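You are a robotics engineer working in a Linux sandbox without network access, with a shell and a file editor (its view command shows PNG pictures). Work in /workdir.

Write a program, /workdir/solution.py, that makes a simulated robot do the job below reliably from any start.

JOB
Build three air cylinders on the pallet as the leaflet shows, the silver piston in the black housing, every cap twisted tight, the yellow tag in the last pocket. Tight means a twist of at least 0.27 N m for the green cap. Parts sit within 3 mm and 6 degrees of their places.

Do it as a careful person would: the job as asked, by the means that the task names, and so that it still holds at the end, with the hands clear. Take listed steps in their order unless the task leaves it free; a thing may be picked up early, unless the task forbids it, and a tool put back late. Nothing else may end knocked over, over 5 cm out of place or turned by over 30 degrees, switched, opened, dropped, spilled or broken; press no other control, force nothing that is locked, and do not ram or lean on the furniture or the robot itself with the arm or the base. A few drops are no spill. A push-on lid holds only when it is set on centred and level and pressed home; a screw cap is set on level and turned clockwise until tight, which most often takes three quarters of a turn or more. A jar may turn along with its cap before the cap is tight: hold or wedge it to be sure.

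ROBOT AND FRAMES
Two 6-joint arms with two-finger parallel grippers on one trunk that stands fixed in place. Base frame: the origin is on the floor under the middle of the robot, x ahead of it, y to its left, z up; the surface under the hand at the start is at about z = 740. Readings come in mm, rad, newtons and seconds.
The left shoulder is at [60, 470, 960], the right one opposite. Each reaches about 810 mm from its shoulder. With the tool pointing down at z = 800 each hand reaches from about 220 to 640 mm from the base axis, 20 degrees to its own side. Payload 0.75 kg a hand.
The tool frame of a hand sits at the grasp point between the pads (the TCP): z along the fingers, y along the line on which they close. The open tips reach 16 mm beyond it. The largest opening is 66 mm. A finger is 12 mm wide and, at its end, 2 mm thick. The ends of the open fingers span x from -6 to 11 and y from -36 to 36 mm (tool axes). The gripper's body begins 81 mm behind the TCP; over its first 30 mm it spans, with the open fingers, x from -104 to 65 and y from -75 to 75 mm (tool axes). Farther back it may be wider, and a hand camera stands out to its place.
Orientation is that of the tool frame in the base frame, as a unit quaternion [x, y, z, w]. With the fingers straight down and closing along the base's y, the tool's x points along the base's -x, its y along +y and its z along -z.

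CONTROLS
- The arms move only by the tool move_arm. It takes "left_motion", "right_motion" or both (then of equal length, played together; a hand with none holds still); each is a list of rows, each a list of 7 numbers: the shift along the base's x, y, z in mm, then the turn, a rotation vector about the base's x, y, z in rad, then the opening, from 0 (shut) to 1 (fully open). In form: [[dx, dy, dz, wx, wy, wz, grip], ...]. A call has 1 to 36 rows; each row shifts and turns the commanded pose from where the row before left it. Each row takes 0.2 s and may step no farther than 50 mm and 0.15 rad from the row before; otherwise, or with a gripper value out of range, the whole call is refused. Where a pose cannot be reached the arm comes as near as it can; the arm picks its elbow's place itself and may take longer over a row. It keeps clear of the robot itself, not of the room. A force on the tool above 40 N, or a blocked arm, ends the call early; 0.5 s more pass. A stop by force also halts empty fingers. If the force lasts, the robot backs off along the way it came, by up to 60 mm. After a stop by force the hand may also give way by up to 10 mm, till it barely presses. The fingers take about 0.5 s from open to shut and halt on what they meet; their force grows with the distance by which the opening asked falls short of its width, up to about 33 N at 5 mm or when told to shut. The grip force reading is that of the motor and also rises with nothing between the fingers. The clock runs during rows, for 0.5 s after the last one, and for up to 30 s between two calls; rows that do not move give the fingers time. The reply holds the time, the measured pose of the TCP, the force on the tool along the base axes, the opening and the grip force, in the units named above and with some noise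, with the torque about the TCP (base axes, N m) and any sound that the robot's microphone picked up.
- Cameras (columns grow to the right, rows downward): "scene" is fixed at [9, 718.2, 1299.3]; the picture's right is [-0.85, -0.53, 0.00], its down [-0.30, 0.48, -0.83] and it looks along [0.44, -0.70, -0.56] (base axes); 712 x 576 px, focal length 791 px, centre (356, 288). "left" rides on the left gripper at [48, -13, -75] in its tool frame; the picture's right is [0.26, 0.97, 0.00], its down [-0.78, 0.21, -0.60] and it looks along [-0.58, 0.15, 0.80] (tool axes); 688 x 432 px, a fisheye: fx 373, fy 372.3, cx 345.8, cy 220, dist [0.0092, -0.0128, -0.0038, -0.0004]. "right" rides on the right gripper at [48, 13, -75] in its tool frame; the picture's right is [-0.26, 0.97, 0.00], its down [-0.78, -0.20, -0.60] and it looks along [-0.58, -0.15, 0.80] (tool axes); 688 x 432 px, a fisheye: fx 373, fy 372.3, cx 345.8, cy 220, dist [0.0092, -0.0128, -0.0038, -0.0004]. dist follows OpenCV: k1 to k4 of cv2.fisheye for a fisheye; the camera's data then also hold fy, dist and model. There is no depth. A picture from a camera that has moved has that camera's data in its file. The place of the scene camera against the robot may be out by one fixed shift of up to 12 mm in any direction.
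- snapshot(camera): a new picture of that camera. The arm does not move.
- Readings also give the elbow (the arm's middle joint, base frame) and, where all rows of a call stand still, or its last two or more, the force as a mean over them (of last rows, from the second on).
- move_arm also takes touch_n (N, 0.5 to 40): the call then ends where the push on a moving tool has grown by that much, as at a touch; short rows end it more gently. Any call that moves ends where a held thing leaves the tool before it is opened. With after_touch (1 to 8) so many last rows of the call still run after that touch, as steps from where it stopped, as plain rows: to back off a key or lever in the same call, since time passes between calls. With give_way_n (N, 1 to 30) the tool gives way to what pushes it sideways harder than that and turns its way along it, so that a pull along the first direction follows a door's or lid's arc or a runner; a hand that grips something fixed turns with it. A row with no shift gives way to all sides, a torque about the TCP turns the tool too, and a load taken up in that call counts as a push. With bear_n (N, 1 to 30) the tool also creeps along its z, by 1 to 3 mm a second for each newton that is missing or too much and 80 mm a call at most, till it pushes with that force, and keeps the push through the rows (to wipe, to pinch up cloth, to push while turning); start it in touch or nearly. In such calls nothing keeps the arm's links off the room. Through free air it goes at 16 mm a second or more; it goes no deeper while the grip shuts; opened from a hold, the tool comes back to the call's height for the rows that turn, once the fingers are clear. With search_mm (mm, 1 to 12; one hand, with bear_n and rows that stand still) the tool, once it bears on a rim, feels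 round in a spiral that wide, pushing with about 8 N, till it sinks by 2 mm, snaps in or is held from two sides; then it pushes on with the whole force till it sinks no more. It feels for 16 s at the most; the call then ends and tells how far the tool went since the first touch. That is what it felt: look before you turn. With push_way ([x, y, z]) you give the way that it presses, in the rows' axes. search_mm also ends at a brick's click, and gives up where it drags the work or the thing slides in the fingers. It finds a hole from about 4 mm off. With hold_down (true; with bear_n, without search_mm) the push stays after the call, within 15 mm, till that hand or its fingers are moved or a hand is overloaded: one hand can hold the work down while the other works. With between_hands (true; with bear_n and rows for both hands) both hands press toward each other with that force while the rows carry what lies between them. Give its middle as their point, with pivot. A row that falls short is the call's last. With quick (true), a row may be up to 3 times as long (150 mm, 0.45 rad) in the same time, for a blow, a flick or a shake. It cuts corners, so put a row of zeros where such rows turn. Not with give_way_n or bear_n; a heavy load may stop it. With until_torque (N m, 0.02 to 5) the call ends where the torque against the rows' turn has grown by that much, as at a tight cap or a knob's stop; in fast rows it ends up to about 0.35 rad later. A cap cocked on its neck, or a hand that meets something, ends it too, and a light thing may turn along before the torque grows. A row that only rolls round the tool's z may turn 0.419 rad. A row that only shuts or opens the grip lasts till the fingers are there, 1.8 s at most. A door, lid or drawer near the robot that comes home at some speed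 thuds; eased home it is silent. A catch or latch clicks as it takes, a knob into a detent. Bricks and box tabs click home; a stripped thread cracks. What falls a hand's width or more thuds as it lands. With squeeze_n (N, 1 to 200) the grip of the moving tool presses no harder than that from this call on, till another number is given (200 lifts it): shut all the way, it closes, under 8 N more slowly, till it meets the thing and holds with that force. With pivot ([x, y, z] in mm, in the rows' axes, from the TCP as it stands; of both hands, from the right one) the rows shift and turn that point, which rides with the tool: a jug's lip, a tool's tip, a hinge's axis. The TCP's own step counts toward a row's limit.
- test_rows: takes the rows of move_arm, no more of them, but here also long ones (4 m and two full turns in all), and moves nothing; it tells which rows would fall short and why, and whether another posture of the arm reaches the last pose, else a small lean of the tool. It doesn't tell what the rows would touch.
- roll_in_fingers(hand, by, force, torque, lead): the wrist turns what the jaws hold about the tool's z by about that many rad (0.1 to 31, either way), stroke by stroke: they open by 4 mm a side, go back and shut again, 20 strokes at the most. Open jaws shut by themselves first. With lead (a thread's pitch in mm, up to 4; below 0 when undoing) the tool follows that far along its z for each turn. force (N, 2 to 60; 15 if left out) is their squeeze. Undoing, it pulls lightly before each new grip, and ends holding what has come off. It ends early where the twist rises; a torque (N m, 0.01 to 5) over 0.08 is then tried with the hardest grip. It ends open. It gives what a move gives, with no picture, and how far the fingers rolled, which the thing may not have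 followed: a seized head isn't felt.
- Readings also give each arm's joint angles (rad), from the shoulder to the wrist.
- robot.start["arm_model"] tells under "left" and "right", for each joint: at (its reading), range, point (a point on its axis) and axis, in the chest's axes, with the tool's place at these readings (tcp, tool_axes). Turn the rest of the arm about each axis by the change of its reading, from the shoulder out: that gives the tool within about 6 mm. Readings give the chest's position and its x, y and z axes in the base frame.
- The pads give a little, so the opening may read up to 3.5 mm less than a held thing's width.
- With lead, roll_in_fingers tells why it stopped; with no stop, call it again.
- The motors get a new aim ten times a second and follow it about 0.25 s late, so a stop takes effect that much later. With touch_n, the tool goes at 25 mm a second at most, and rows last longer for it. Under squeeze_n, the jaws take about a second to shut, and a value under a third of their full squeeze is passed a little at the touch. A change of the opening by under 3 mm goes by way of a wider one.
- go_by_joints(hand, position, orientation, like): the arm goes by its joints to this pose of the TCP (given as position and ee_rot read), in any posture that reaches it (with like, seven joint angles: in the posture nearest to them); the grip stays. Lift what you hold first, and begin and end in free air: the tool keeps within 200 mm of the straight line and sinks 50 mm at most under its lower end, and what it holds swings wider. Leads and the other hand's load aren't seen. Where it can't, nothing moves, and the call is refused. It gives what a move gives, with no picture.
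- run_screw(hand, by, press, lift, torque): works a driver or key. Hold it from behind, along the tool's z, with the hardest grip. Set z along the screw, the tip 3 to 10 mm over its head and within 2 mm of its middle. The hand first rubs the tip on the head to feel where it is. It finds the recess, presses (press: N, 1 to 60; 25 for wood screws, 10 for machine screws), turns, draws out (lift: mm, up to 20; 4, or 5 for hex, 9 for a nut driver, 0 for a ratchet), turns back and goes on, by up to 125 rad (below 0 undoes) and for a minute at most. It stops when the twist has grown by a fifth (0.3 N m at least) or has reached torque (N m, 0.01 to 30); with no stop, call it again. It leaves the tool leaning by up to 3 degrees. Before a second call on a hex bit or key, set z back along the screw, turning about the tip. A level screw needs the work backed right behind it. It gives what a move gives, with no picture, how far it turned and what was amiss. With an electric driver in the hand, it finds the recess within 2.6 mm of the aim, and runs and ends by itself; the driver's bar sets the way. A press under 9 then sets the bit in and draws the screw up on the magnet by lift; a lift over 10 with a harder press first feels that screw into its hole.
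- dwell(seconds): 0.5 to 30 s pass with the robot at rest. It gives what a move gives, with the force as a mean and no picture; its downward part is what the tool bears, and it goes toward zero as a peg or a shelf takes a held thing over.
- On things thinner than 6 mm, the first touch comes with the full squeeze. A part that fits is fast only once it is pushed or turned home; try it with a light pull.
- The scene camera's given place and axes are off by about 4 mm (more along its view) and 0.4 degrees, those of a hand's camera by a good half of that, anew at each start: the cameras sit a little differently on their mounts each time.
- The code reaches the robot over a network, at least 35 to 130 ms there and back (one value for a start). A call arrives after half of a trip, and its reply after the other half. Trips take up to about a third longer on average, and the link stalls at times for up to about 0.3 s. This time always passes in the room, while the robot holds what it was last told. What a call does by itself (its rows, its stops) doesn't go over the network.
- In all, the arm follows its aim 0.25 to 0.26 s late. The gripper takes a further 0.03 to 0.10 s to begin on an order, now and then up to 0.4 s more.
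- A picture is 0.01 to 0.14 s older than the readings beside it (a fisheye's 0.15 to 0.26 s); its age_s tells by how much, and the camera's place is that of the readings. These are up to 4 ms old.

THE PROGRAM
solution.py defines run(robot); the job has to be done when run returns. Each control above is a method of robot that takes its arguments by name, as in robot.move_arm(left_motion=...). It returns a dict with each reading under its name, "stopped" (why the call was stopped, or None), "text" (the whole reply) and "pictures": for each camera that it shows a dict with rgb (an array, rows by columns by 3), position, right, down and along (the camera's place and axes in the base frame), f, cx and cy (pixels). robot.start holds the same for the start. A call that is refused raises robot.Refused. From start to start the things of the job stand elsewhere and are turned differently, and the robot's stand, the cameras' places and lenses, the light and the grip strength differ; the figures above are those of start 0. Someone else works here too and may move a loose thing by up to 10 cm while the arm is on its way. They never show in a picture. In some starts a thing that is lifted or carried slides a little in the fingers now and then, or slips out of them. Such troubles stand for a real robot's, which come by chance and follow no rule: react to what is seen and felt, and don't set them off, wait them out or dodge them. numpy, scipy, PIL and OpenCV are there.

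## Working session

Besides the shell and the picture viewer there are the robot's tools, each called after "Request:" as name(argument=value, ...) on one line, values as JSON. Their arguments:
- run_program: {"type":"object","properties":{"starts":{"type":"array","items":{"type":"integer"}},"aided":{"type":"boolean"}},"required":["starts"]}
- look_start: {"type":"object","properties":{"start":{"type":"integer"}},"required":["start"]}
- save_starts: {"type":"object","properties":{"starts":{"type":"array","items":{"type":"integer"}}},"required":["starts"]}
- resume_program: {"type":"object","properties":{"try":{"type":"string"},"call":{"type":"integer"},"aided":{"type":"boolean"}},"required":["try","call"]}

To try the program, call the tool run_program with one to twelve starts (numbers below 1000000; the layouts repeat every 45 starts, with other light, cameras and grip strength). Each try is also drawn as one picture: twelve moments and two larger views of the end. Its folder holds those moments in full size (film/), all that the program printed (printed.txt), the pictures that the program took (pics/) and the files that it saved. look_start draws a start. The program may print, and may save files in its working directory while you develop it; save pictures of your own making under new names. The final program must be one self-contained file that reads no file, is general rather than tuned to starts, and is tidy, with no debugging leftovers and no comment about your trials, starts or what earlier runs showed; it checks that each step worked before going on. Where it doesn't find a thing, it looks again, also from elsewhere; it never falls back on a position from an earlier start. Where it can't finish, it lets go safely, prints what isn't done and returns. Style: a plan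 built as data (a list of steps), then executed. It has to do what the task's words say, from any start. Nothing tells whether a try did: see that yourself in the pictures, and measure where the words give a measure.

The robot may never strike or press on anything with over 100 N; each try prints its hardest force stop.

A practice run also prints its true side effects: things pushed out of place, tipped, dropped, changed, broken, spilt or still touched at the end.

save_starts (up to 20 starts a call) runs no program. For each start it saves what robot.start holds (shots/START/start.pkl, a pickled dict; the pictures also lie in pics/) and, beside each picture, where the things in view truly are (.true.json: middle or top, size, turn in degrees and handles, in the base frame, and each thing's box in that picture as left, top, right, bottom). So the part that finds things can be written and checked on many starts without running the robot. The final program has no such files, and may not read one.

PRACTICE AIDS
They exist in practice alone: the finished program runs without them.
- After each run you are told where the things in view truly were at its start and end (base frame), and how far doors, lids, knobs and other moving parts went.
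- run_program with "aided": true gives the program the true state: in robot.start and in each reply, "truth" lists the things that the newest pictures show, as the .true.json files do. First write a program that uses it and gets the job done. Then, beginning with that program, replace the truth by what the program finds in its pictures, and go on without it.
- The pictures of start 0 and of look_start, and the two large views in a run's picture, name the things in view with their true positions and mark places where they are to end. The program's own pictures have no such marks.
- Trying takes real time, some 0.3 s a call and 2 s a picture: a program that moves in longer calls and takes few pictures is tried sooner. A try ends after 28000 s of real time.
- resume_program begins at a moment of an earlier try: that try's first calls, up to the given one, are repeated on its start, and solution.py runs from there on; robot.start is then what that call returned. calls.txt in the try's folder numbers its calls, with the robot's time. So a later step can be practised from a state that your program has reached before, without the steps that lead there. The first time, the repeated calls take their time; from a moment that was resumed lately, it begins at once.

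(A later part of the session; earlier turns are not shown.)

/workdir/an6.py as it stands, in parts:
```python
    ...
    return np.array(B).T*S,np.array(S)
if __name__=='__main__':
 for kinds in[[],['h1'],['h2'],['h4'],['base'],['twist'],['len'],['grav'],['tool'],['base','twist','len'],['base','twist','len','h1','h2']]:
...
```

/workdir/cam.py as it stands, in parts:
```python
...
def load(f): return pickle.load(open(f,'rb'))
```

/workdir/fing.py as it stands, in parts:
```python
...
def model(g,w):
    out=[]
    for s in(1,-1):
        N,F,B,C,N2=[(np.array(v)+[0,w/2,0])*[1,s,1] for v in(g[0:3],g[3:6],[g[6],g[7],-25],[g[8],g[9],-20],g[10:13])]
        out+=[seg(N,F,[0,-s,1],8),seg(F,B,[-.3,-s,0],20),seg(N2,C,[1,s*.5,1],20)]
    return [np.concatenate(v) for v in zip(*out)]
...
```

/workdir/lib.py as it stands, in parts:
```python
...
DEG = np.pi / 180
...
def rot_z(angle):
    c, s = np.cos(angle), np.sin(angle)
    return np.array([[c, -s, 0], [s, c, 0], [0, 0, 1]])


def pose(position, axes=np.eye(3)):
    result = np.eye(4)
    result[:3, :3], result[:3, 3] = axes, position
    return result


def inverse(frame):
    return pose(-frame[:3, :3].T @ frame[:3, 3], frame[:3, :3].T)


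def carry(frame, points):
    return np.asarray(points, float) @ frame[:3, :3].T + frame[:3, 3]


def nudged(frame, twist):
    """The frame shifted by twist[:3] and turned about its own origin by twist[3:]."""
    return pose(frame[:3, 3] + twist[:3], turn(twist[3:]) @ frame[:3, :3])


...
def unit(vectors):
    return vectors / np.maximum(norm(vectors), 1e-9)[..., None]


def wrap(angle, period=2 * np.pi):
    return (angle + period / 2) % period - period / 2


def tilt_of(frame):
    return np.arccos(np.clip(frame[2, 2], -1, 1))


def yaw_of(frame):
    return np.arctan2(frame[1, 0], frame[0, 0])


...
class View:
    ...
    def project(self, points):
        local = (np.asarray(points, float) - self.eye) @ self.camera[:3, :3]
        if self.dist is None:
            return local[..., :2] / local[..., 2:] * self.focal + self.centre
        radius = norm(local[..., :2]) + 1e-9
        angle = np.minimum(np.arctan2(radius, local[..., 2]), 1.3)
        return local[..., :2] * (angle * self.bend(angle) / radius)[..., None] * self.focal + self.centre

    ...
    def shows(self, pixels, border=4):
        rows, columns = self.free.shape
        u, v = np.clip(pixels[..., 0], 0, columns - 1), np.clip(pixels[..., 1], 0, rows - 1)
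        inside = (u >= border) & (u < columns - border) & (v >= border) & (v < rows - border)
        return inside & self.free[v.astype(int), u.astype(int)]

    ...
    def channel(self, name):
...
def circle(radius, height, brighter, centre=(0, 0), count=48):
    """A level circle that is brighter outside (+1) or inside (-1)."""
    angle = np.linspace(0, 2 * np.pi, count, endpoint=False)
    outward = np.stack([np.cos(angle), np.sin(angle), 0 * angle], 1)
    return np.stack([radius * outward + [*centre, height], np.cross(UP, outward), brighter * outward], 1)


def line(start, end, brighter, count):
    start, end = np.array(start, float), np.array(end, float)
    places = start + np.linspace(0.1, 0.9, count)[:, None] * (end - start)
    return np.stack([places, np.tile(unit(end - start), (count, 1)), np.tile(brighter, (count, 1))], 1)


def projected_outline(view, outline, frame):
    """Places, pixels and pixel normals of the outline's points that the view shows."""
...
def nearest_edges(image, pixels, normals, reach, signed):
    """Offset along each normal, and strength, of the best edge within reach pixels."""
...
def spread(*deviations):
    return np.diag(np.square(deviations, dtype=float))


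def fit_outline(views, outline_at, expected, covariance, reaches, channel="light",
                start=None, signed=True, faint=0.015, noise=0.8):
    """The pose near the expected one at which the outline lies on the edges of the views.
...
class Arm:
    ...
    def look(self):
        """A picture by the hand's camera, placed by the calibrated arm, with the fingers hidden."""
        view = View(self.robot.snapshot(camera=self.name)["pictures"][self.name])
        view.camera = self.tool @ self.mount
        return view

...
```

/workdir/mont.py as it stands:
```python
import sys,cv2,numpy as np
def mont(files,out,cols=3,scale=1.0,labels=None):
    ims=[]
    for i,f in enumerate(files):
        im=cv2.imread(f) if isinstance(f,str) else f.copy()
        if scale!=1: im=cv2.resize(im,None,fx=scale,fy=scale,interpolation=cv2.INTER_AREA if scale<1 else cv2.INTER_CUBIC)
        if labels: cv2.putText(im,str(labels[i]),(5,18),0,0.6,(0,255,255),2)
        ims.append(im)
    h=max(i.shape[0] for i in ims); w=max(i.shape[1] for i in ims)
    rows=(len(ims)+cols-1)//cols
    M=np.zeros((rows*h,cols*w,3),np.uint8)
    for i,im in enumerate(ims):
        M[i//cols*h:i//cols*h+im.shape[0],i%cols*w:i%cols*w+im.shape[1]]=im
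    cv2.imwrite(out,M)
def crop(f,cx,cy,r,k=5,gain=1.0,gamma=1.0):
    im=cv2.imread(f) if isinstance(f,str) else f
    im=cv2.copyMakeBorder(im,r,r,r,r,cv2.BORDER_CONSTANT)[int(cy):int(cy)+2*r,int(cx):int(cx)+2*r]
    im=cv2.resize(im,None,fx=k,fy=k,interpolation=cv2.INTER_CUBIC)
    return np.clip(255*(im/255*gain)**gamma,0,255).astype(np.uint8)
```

```bash
cd /workdir && cat > an13.py <<'E'
from lib import *
import dev,sys,pickle
def f(v): return ' '.join('%4.0f'%x for x in v)
Ds=[pickle.load(open(f'runs/{run}/D.pkl','rb')) for run in sys.argv[1:]]
names=[]
for t in Ds[0]:
    if t[0]!='go' and t[0][0] not in names: names.append(t[0][0])
for j in(3,4):
  print('joint',j)
  for n in names:
    X=[np.array([(t[1]-t[2][k])[j]*1000 for t in D if t[0][0]==n]) for D in Ds for k in(0,1)]
    print('%4s'%n,'sd %.1f'%np.mean([x.std(ddof=1) for x in X]),' | '.join(f(x) for x in X))
for D in Ds:
    print(np.round(np.array([np.std([t[2][k] for t in D[1:]],0) for k in(0,1)])*1000,1))
E
python3 an13.py 009_start11 009_start0
```

```text
joint 3
 s14 sd 2.8  -15  -11  -14   -8  -15   -8  -11  -17 |  -22  -21  -19  -17  -20  -22  -16  -16 |   -8   -4   -7   -8   -3   -2   -2   -3 |  -21  -19  -24  -22  -24  -27  -23  -23
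 s18 sd 2.4  -11   -6   -8   -8  -12   -6  -13  -12 |  -20  -23  -20  -15  -19  -18  -18  -19 |   -2   -1   -6   -3   -4   -8   -8   -4 |  -27  -23  -23  -21  -23  -25  -22  -23
 s24 sd 2.2   -9  -11   -7  -14  -13  -10  -13   -9 |  -16  -15  -18  -19  -17  -15  -13  -12 |   -6   -4   -5   -5   -1   -6   -6   -2 |  -23  -22  -19  -23  -20  -25  -22  -23
 s35 sd 2.7   -8  -13   -8  -10  -15  -10   -8   -7 |  -13  -16  -23  -13  -13  -16  -15  -14 |   -8   -4   -1   -4   -3   -7   -7   -5 |  -23  -20  -22  -20  -20  -24  -21  -26
 n18 sd 2.6  -14  -14  -10   -8  -14   -9   -9   -9 |  -19  -19  -20  -20  -23  -22  -19  -16 |   -3   -2   -3   -2   -9   -4   -2   -8 |  -23  -19  -20  -18  -26  -23  -21  -18
 n24 sd 2.6  -12   -8  -10   -9  -10  -16  -11   -8 |  -21  -16  -16  -16  -17  -13  -14  -20 |   -3   -8    2   -2   -7   -1   -2   -2 |  -19  -22  -19  -23  -22  -20  -21  -23
 n35 sd 2.6  -14   -8   -5   -9   -8  -11  -14  -13 |  -14  -20  -17  -19  -14  -13  -23  -20 |   -2   -2   -2   -5   -7   -4   -4   -3 |  -19  -20  -21  -23  -24  -18  -19  -20
 r24 sd 2.4   -9   -9  -10  -10   -8   -9   -7   -8 |  -15  -12  -17  -19  -22  -13  -14  -14 |   -2    0   -7   -2   -6   -1   -5   -5 |  -23  -21  -15  -23  -20  -18  -23  -19
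 d30 sd 1.7  -12  -10  -11   -8  -11   -9   -9  -11 |  -19  -19  -18  -17  -20  -22  -18  -17 |   -7   -5   -8   -6   -4   -4   -2   -4 |  -24  -24  -25  -25  -24  -18  -23  -22
 e30 sd 2.1  -14  -14  -12  -13  -15  -11  -15  -12 |  -16  -19  -17  -25  -15  -20  -20  -19 |   -7   -3   -7   -6   -6   -4   -3   -7 |  -26  -23  -24  -22  -20  -25  -22  -21
   f sd 2.4  -11  -12   -7  -14   -8  -11   -9   -7 |  -18  -19  -15  -14  -22  -22  -19  -21 |   -5   -5   -3   -4   -2   -4   -3   -5 |  -18  -23  -15  -19  -22  -20  -16  -24
joint 4
 s14 sd 3.3    5    4    7    7    9    0    7    4 |   -2   -3    2    2   -2    3    3    4 |    7    1   11    6   12    7    9   14 |   -5   -6  -13  -11   -9  -15   -8  -14
 s18 sd 2.8    5    7   -3    2    1    4    4    5 |    5    7    2    4    1    4    4    5 |   14    2   13    8   10   12   13   14 |  -10   -6   -6  -11  -11  -13  -13  -14
 s24 sd 3.4    0    5    6   12    2    3   12   10 |    1   -0   -6    0    2   -2    1    6 |   13   13    7   14   13    9    6   14 |  -12   -8   -7   -6   -8   -9  -10   -3
 s35 sd 4.1    7    9    2    9    7    0   -4    8 |   -0    9    6    7    5    0    3   -3 |   14   11    8   15   13    9    8   10 |   -8  -17  -11  -16   -7   -6   -4   -7
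 n18 sd 3.2    7    4   11    7    4    6    9    2 |   -3    2    6    3    0    3   -5   -4 |   10   12   12    9   11   11   12   11 |  -11   -7   -7  -10  -19   -7  -15  -12
 n24 sd 3.8    6    8   11   15    8   -0    4    4 |    5    5    4    5   -3   -0    2   11 |   11    9    8   14   14    6   10   10 |  -12  -12   -6  -14  -14   -6   -8   -6
 n35 sd 3.2    5    7    9   -1    8    9   12    5 |   -3    4    6    4    5    5    4    6 |   11   11    5    6    6    6   10    5 |  -13   -4   -8   -6   -5  -10  -11   -7
 r24 sd 3.5    5    4    2    4   -0    6    4    2 |   -5    4    0    4   -0    4    2   -5 |   14    8    2   11    6    8    4   10 |   -9   -8  -12  -15   -3   -4  -15   -7
 d30 sd 2.3    5   -0    0    1    3   -0   -4    5 |   -4   -3   -5   -8   -2   -4   -4   -4 |    7    6    9    6    0    2    7    5 |  -14  -13  -17  -16  -15  -17  -16  -14
 e30 sd 3.1   -5   -6    2    3   -1   -4   -6   -3 |  -11   -6  -12   -6  -10   -9   -7   -5 |    4    2    2    0   -2   -5    0    6 |  -17  -24  -15  -19  -21  -17  -19  -15
   f sd 2.9   -1   -0    3    2   -0   -3    6    3 |   -6   -5   -5   -9   -3   -3   -3   -4 |    0   -1    2    5    6   -0    3    7 |  -16  -16  -15   -5  -11  -14  -16  -12
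[[1.3 1.1 1.  2.6 5.  2.5]
 [0.7 0.5 1.3 3.3 5.4 2.7]]
[[1.3 1.6 1.4 2.7 5.1 2.5]
 [0.5 1.6 1.  2.8 4.9 2.9]]
```

```bash
cd /workdir && python3 -c "
from mont import *
p='runs/007_start11/pics/'
ims=[crop(p+'031_left.png',330,160,95,4,1.2,0.7),crop(p+'060_left.png',345,76,76,5,1.2,0.7),crop(p+'070_left.png',332,160,95,4,1.2,0.7),crop(p+'076_left.png',108,82,54,7,1.0,0.9)]
mont(ims,'v/a.png',2)
"; cat ba.py | head -60
```

```text
import sys
from edge import *; from mont import *; from truth import *
np.set_printoptions(precision=2,suppress=True,linewidth=200)
T=truth(11); pal=T[0]
objs=[t for t in T if t['name'] in('green cap','red housing','yellow data tag')]
g0=np.array([59,35,20.6,25,6.5,0,-48.5,0,20,20,20]+[0,0,0]*len(objs),float)
def model(g):
    out=[]; R=Rz(np.radians(pal['yaw'])); o=np.array([*pal['centre'][:2],775])
    def add(k,P,T,N): out.append((k,o+P@R.T,T@R.T,N@R.T))
    for a in(1,-1):
        for b in(1,-1): add('L',*ring([a*g[0],b*g[1],0],g[2]))
    cx,cy=g[5],g[6]
    for s in(1,-1):
        add('L',*seg([cx-g[3],cy+s*g[4],g[7]],[cx+g[3],cy+s*g[4],g[7]],[0,-s,0],14)); add('L',*seg([cx+s*g[3],cy-g[4],g[7]],[cx+s*g[3],cy+g[4],g[7]],[-s,0,0],5))
    for i,t in enumerate(objs):
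        k=t['name'][0]; out.append((k,*ring(np.array([*t['centre'][:2],t['foot_top_z'][1]])+g[11+3*i:14+3*i],g[8+'gry'.index(k)])))
    return out
def chans(rgb):
    f=cv2.GaussianBlur(rgb.astype(np.float32),(0,0),0.7); r,g,b=cv2.split(f)
    return dict(L=np.log(f.mean(2)+20),g=-(g-b)/60,r=-(r-g)/100,y=-(g-b)/100)
def obs(c,ch,mask,M,L):
    O=[]
    for j,(k,P,Tn,N) in enumerate(M):
        uv,n=normals(c,P,Tn,N); ok=(uv>6).all(1)&(uv<[681,425]).all(1)&((P-c.p)@c.R[:,2]>20)
        if k!='L': ok&=np.sum((P-c.p)*N,1)>0
        ok[ok]&=mask[uv[ok,1].astype(int),uv[ok,0].astype(int)]==0
        if ok.sum()<3: continue
        d,s=find(ch[k],uv[ok],n[ok],L); good=s>0.015; idx=np.nonzero(ok)[0][good]
        O.append((j,idx,(uv[ok]+n[ok]*d[:,None])[good],n[ok][good]))
    return O
def res(c,M,O): 
    P=np.concatenate([M[j][1][i] for j,i,_,_ in O]); return np.sum((c.proj(P)-np.concatenate([o[2] for o in O]))*np.concatenate([o[3] for o in O]),1)
out={}
for run in sys.argv[1:]:
    D=[d for d in load(f'runs/{run}/data.pkl') if d['kind'] in('pose','lash')]; g=g0.copy(); M=model(g)
    for d in D:
        h=d['h']; c=d['c']=Cam(d['pic']); d['p']=np.array(d['m'][h+'_position']); d['R']=Rot.from_quat(d['m'][h+'_ee_rot']).as_matrix()
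        d['mask']=finger_mask(c,d['p'],d['R'],66); d['ch']=chans(c.rgb); x=np.zeros(6)
        for L in(20,16,12,8,5,3,3):
            O=obs(c.moved(x),d['ch'],d['mask'],M,L)
            x=least_squares(lambda x:np.r_[res(c.moved(x),M,O),x[:3]*L/20,x[3:]*L*10],x,loss='cauchy',f_scale=L/5,x_scale=[1,1,1,.005,.005,.005]).x
        d['x']=x
    for it in range(3):
        A=np.zeros((len(g),)*2); b=np.zeros(len(g)); Ms=[model(g+1e-3*e) for e in np.eye(len(g))]
        for d in D:
            c=d['c']; O=obs(c.moved(d['x']),d['ch'],d['mask'],M,2.5)
            s=least_squares(lambda x:res(c.moved(x),M,O),d['x'],loss='cauchy',f_scale=.4,x_scale=[1,1,1,.005,.005,.005]); d['x']=s.x
            cc=c.moved(s.x); r=res(cc,M,O); w=1/np.sqrt(1+(r/.4)**2); d['rms']=np.median(abs(r)); d['n']=len(r)
            Jx=np.stack([(res(c.moved(s.x+1e-5*e),M,O)-r)/1e-5 for e in np.eye(6)],1)*w[:,None]; Jg=np.stack([(res(cc,m,O)-r)/1e-3 for m in Ms],1)*w[:,None]
            d['H']=Jx.T@Jx
            if d['rms']>0.45: continue
            Jg=Jg-Jx@np.linalg.lstsq(Jx,Jg,rcond=None)[0]; A+=Jg.T@Jg; b+=Jg.T@(r*w)
        pw=np.r_[np.full(11,.1),np.full(len(g)-11,30)]; g=g-np.linalg.solve(A+np.diag(pw),b+pw*(g-g0)); M=model(g)
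    print(g); print(np.array([d['rms'] for d in D]))
    ims=[]
    for d in D[::11][:6]:
        im=d['c'].rgb[...,::-1].copy(); im[...,2]+=d['mask']*40
        for k,P,_,_ in M: draw(im,d['c'].moved(d['x']),P)
        ims.append(im)
    mont(ims,'v/a.png',3,.9)
```

View /workdir/v/a.png

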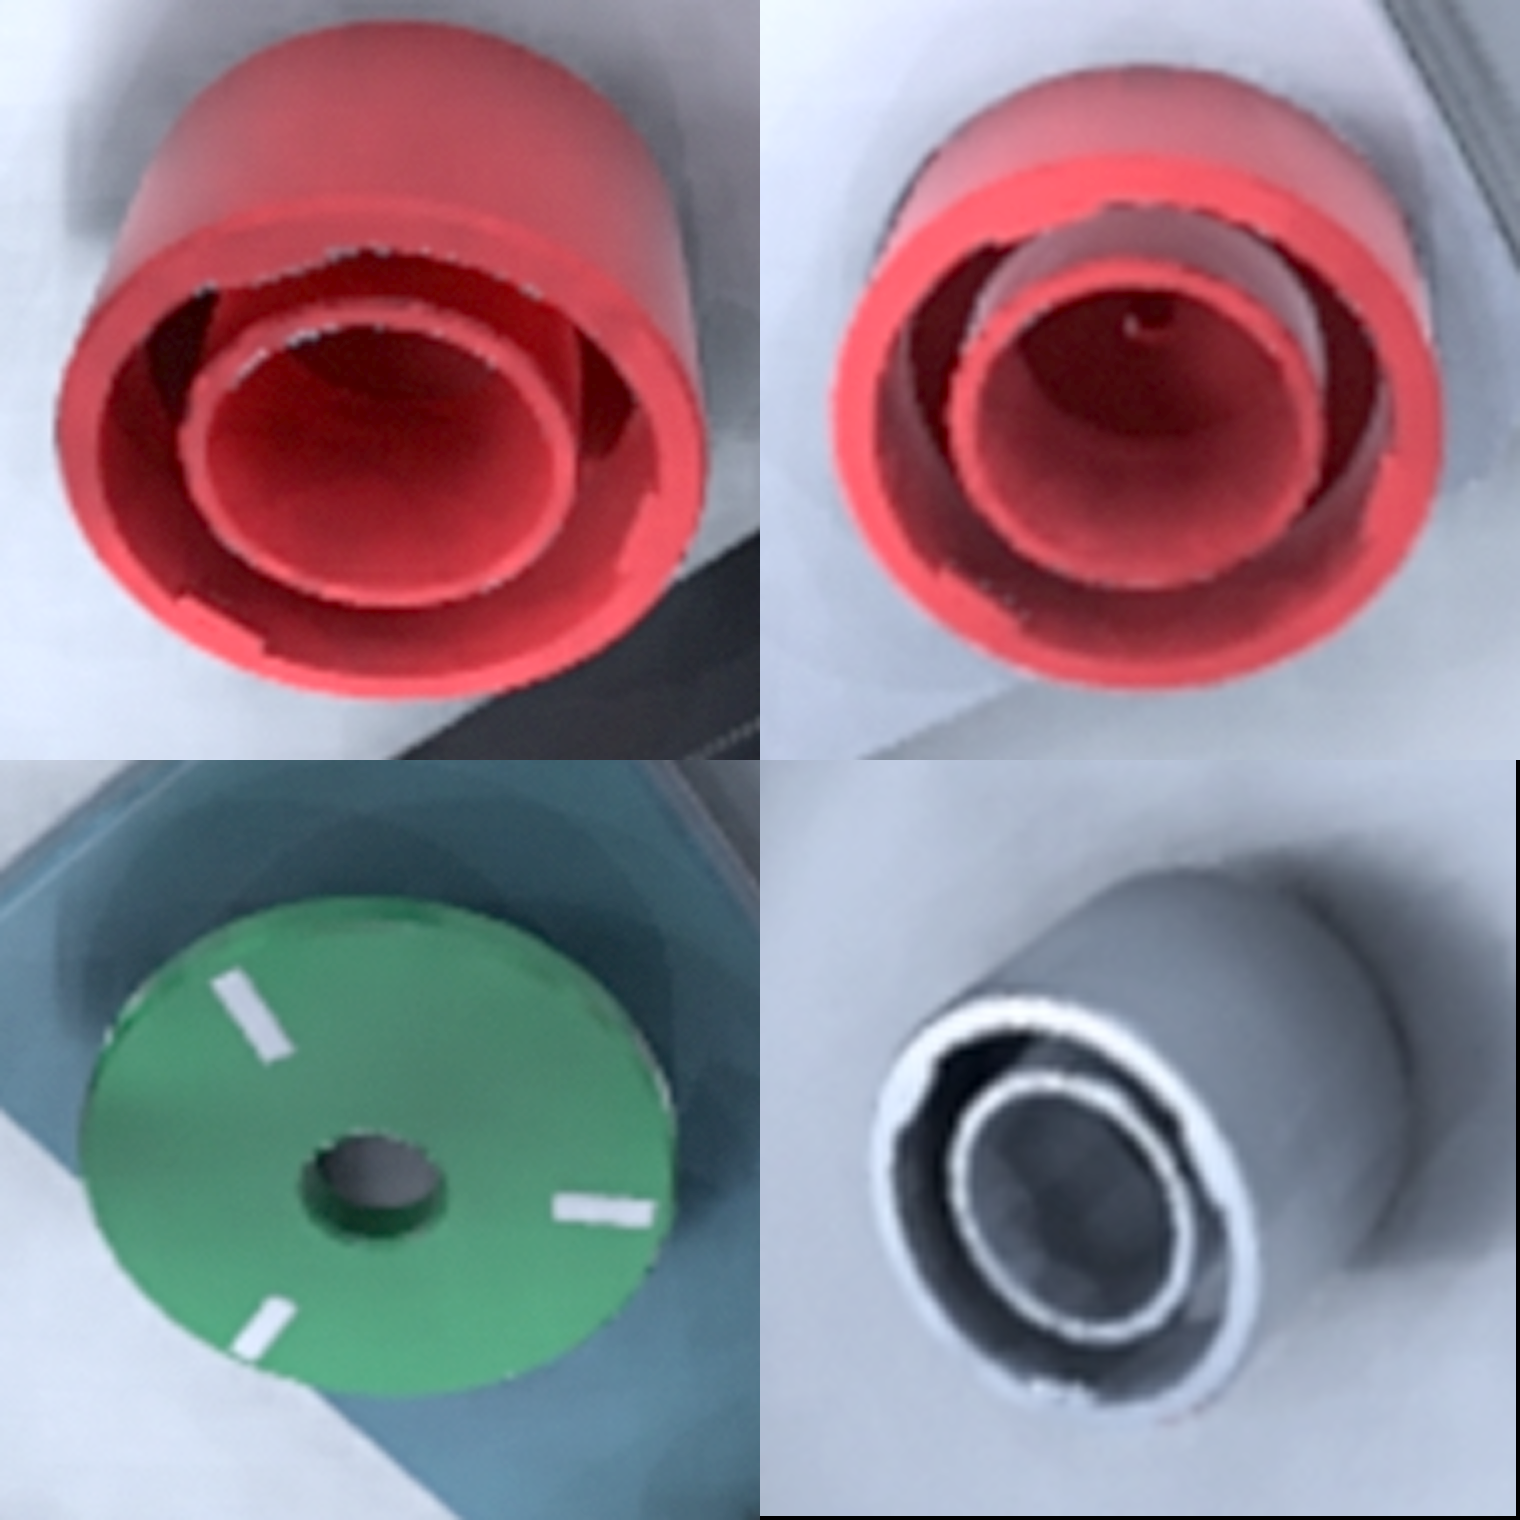

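```bash
cd /workdir && cat > replay.py <<'E'
"""offline replay of a run: returns the views taken, with calibrated cameras"""
import sys,os,re,pickle,numpy as np,dev
def replay(run,src=None,quiet=True,hook=None):
    code=open(src or f'/workdir/runs/{run}/solution.py').read()
    g={'__name__':'sol'}; import types; m=types.ModuleType('sol'); sys.modules['sol']=m; g=m.__dict__
    exec(compile(code,'sol','exec'),g)
    R=dev.Rec; holder={}
    def Rec(robot,rep=None,save=True):
        holder['r']=R(None,(run,10**6),False); return holder['r']
    views=[]; look=g['Arm'].look
    def spy(self,*a,**k):
        v=look(self,*a,**k); v.n=holder['r'].n; v.arm=self.name; v.truth=holder['r'].truth; v.mount=self.mount.copy(); v.opening=self.opening; v.joints=self.joints; views.append(v); return v
    g['Arm'].look=spy; dev.Rec=Rec; cwd=os.getcwd(); os.chdir('/tmp')
    if hook: hook(g)
    try: g['run'](None)
    except dev.End: pass
    finally: dev.Rec=R; os.chdir(cwd)
    return views,g
E
cat > an14.py <<'E'
from lib import *
from replay import replay
from mont import *
views,g=replay('007_start11')
V={v.n:v for v in views}; print(list(V))
def rect(v,fr,r=25,k=15):
    t=np.arange(-r,r,1/k); X,Y=np.meshgrid(t,-t); P=carry(fr,np.stack([X,Y,0*X],-1)); px=v.project(P).astype(np.float32)
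    im=cv2.remap(v.rgb[...,::-1].copy(),px,None,cv2.INTER_CUBIC); return np.clip(255*(im/255*1.2)**0.7,0,255).astype(np.uint8)
from scipy.optimize import least_squares
def hous(p):
    def o(eye):
        out=[]
        for r,z,b,w in((p[0],0,1,'far'),(p[1],0,1,'all'),(p[2],p[4],-1,'all'),(p[3],p[4],1,'all'),(p[0],p[5],1,'near')):
            c=circle(r,z,b,count=72); d=np.sum((eye-c[:,0])[:,:2]*unit(c[:,0,:2]),1)
            out.append(c[d<-10] if w=='far' else c[d>10] if w=='near' else c)
        return np.concatenate(out)
    return o
ims=[]
for n,c in((25,[329,-8,765]),(31,[329,-8,765]),(60,[464.5,70,796]),(78,[464.5,70,796])):
    v=V[n]; p=[19.8,17.2,12,10.3,-2,-25]
    f=fit_outline([v],hous(p),pose(c),spread(2,2,1,.003,.003,.001),(8,5,3,2.5),signed=False,channel='red')
    print(n,f.frame[:3,3],f.matched,f.shown,[ (t['centre'],t['yaw'],t.get('size'),t.get('foot_top_z')) for t in v.truth if t['name']=='red housing'])
    im=rect(v,f.frame)
    for r in (10,12,15.5,17,19.8): 
        for a in np.arange(0,360,10)*DEG: cv2.circle(im,(int(375+15*r*np.cos(a)),int(375-15*r*np.sin(a))),1,(0,255,255),-1)
    ims.append(im)
mont(ims,'v/a.png',2)
print([t for t in V[70].truth if 'cap' in t['name']])
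E
python3 an14.py
```

```text
[3, 5, 6, 8, 10, 12, 14, 15, 17, 19, 22, 27, 29, 32, 35, 38, 39, 48, 49, 52, 53, 56, 61, 63, 66, 68, 71, 72, 84, 85, 88, 91, 94, 97, 100, 103, 106, 107, 110]Traceback (most recent call last):
  File "/workdir/an14.py", line 20, in <module>
    v=V[n]; p=[19.8,17.2,12,10.3,-2,-25]
      ~^^^
KeyError: 25
```

View /workdir/v/a.png

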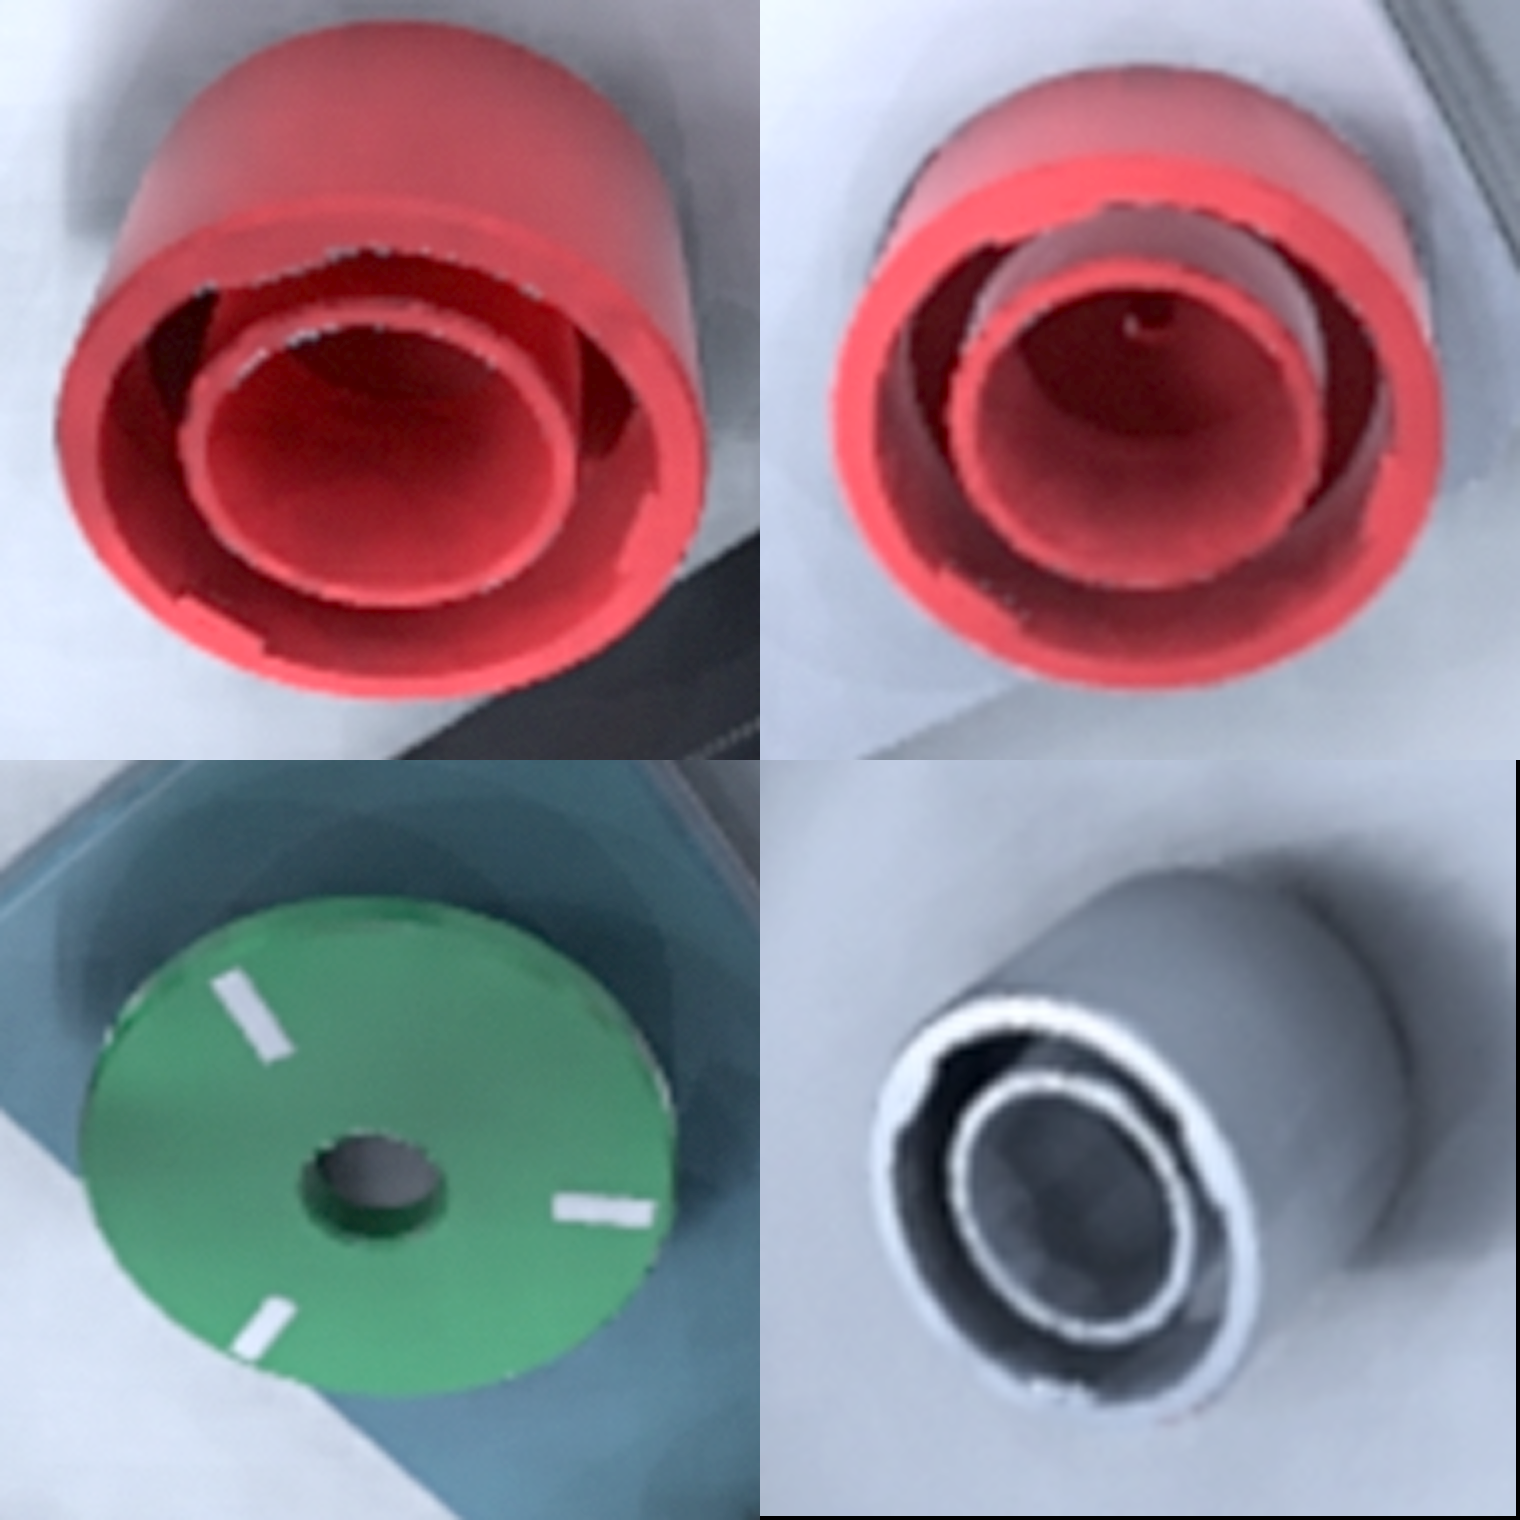

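```bash
cd /workdir && sed -i 's/((25,\[329,-8,765\]),(31,\[329,-8,765\]),(60,\[464.5,70,796\]),(78,\[464.5,70,796\]))/((22,[329,-8,765]),(27,[329,-8,765]),(52,[464.5,70,796]),(19,[329,-8,765]))/; s/V\[70\]/V[61]/' an14.py && python3 an14.py
```

```text
[3, 5, 6, 8, 10, 12, 14, 15, 17, 19, 22, 27, 29, 32, 35, 38, 39, 48, 49, 52, 53, 56, 61, 63, 66, 68, 71, 72, 84, 85, 88, 91, 94, 97, 100, 103, 106, 107, 110]
22 [328.63  -8.11 765.39] 158 280 [([329.0, -8.0, 752.0], 13.0, [40.0, 40.0, 25.0], [740.0, 765.0])]
27 [328.18  -7.62 766.05] 155 280 [([329.0, -8.0, 752.0], 13.0, [40.0, 40.0, 25.0], [740.0, 765.0])]
52 [464.24  71.19 797.16] 148 279 [([464.0, 70.0, 783.0], 29.0, [40.0, 40.0, 25.0], [771.0, 796.0])]
19 [328.03  -8.52 765.1 ] 48 92 [([329.0, -8.0, 752.0], 13.0, [40.0, 40.0, 25.0], [740.0, 765.0])]
[{'name': 'green cap', 'centre': [329.0, 176.0, 765.0], 'size': [40.0, 40.0, 8.0], 'yaw': -86.0, 'tilt': 0, 'foot_top_z': [761.0, 769.0]}, {'name': 'green cap', 'centre': [401.0, 181.0, 765.0], 'size': [40.0, 40.0, 8.0], 'yaw': -86.0, 'tilt': 0, 'foot_top_z': [761.0, 769.0]}, {'name': 'green cap', 'centre': [473.0, 187.0, 765.0], 'size': [40.0, 40.0, 8.0], 'yaw': -86.0, 'tilt': 0, 'foot_top_z': [761.0, 769.0]}, {'name': 'cap holder', 'centre': [401.0, 181.0, 752.0], 'size': [56.0, 200.0, 25.0], 'yaw': -86.0, 'tilt': 0, 'foot_top_z': [740.0, 765.0]}]
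```

View /workdir/v/a.png

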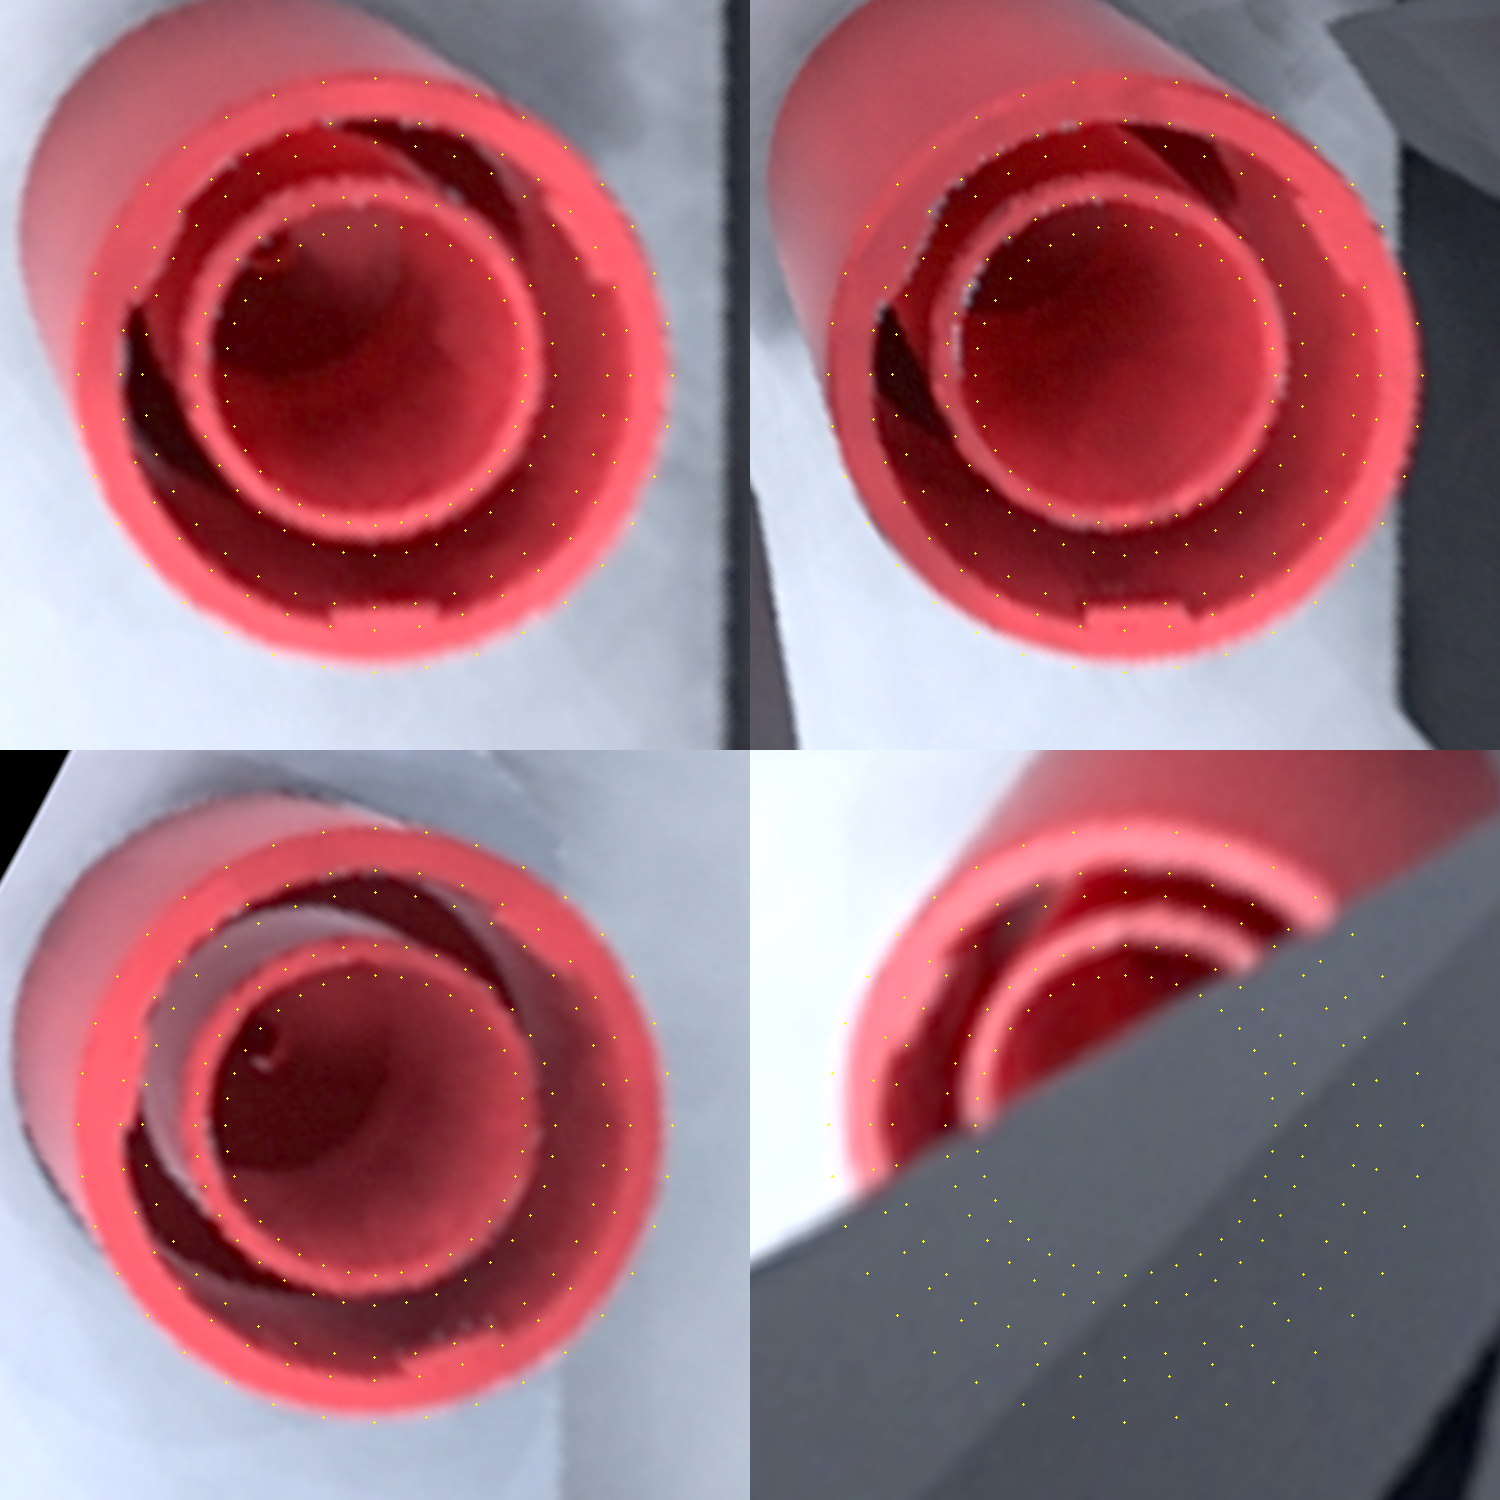

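```bash
cd /workdir && cat > shapefit.py <<'E'
from lib import *
from scipy.optimize import least_squares
from mont import *
def shapefit(model,p0,items,channel,signed=False,psd=1.0,reaches=(5,4,3,2.5,2),faint=0.03):
    """model(p)->list of (outline, keep(outline,eye)->mask); items: (view, frame, sd6)"""
    p=np.array(p0,float); X=np.zeros((len(items),6))
    for reach in reaches:
        obs=[]
        for (v,fr,sd),x in zip(items,X):
            f=nudged(fr,x); eye=carry(inverse(f),v.eye); O=[]; img=v.channel(channel)
            for j,(o,keep) in enumerate(model(p)):
                idx=np.nonzero(keep(o,eye)&v.shows(v.project(carry(f,o[:,0]))))[0]
                if not len(idx): continue
                pl,px,n=projected_outline(v,o[idx],f); d,s=nearest_edges(img,px,n,reach,signed); g=s>faint
                O.append((j,idx[g],(px+n*d[:,None])[g],n[g]))
            obs.append(O)
        def parts(z):
            M=model(z[:len(p)]); out=[]
            for (v,fr,sd),x,O in zip(items,z[len(p):].reshape(-1,6),obs):
                f=nudged(fr,x)
                out+= [(j,np.sum((v.project(carry(f,M[j][0][i,0]))-q)*n,1)) for j,i,q,n in O]
            return out
        def res(z):
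            r=np.concatenate([r for j,r in parts(z)]); w=reach/6; r=np.sign(r)*w*np.sqrt(np.log1p((r/w)**2))
            return np.r_[r/0.6,(z[:len(p)]-p0)/psd,(z[len(p):].reshape(-1,6)/np.array([i[2] for i in items])).ravel()]
        s=least_squares(res,np.r_[p,X.ravel()],x_scale=np.r_[np.ones(len(p)),np.tile([1,1,1,.02,.02,.02],len(X))],max_nfev=15); p=s.x[:len(p)]; X=s.x[len(p):].reshape(-1,6)
    P=parts(s.x); print('p',np.round(p,2),'sd',np.round(np.sqrt(np.diag(np.linalg.inv(s.jac.T@s.jac)))[:len(p)],2))
    print('inliers',[ '%d/%d'%(sum((abs(r)<0.8).sum() for k,r in P if k==j),sum(len(r) for k,r in P if k==j)) for j in range(len(model(p)))])
    F=[nudged(i[1],x) for i,x in zip(items,X)]; ims=[]
    for (v,_,_),f in zip(items,F):
        print(v.n,np.round(f[:3,3],2),'tilt %.1f yaw %.1f'%(tilt_of(f)/DEG,yaw_of(f)/DEG)); eye=carry(inverse(f),v.eye)
        ims.append(overlay(v,f,np.concatenate([o[k(o,eye)] for o,k in model(p)])))
    return p,F,ims
def overlay(v,f,o,size=500,margin=1.25):
    px=v.project(carry(f,o[:,0])); c=np.round((px.min(0)+px.max(0))/2); r=int(max(12,np.ptp(px,axis=0).max()/2*margin)); k=size/2/r
    c=np.clip(c,0,[687,431]); im=crop(v.rgb[...,::-1].copy(),c[0],c[1],r,k,1.2,0.7)
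    for q in px[v.shows(px)]: cv2.circle(im,tuple(np.round(((q-c+r+0.5)*k-0.5)*8).astype(int)),8,(0,255,255),-1,cv2.LINE_AA,3)
    return im
def facing(o,eye): return np.sum((eye-o[:,0])[:,:2]*unit(o[:,0,:2]),1)
near=lambda o,eye: facing(o,eye)>5
far=lambda o,eye: facing(o,eye)<-5
every=lambda o,eye: np.ones(len(o),bool)
def not_ledge(o,eye): return abs(wrap(np.arctan2(o[:,0,1],o[:,0,0]),120*DEG))>17*DEG
def ledge(o,eye): return abs(wrap(np.arctan2(o[:,0,1],o[:,0,0]),120*DEG))<9*DEG
E
cat > an15.py <<'E'
from shapefit import *
from replay import replay
views,g=replay('007_start11'); V={v.n:v for v in views}
def hous(p):
    return [(circle(p[0],0,1,count=72),far),(circle(p[1],0,1,count=72),not_ledge),(circle(p[6],0,1,count=72),ledge),(circle(p[2],p[4],-1,count=72),every),(circle(p[3],p[4],1,count=72),every),(circle(p[0],p[5],1,count=72),near)]
sd=[2,2,.5,.003,.003,.01]
items=[(V[22],pose([329,-8,765],rot_z(33*DEG)),sd),(V[27],pose([329,-8,765],rot_z(33*DEG)),sd),(V[52],pose([464.5,70,796],rot_z(49*DEG)),sd)]
p,F,ims=shapefit(hous,[19.7,16.9,12,10.3,-3,-25,15.5],items,'red',reaches=(8,5,4,3,2.5,2))
def marks(r0,r1,w):
    o=np.concatenate([line([r0,s*w,0],[r1,s*w,0],[0,-s,0],6) for s in(1,-1)]+[line([r,-w,0],[r,w,0],[s,0,0],2) for r,s in((r0,1),(r1,-1))])
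    return np.concatenate([o@rot_z(a*DEG).T for a in(0,120,240)])
def cap(p): return [(circle(p[0],0,1,count=72),far),(circle(p[0],p[1],1,count=72),near),(circle(p[2],0,1,count=24),every),(marks(*p[3:6]),every)]
sd=[2,2,.5,.003,.003,.1]
p,F,im2=shapefit(cap,[19.8,-3,4.5,12,18.5,1],[(V[n],pose([329,176,769],rot_z(-86*DEG)),sd) for n in(56,61)]+[(V[56],pose([401,181,769],rot_z(-86*DEG)),sd)],'green',reaches=(10,7,5,4,3,2.5,2))
mont(ims+im2,'v/a.png',3)
E
python3 an15.py
```

```text
p [ 19.99  16.9   12.35  10.51  -1.99 -24.18  15.8 ] sd [0.07 0.06 0.04 0.04 0.05 0.28 0.07]
inliers ['97/122', '138/152', '24/27', '178/212', '196/207', '49/69']
22 [328.77  -8.16 764.86] tilt 0.1 yaw 33.0
27 [328.37  -7.85 765.55] tilt 0.0 yaw 33.0
52 [464.76  70.81 795.77] tilt 0.0 yaw 49.0
p [19.77 -3.68  4.59 11.93 19.91 -0.  ] sd [0.07 0.18 0.05 0.09 0.11 0.03]
inliers ['93/96', '62/78', '33/48', '100/120']
56 [328.95 175.97 768.99] tilt 0.0 yaw -69.9
61 [328.15 177.01 769.34] tilt 0.1 yaw -69.3
56 [401.3  181.18 768.84] tilt 0.0 yaw -70.1
```

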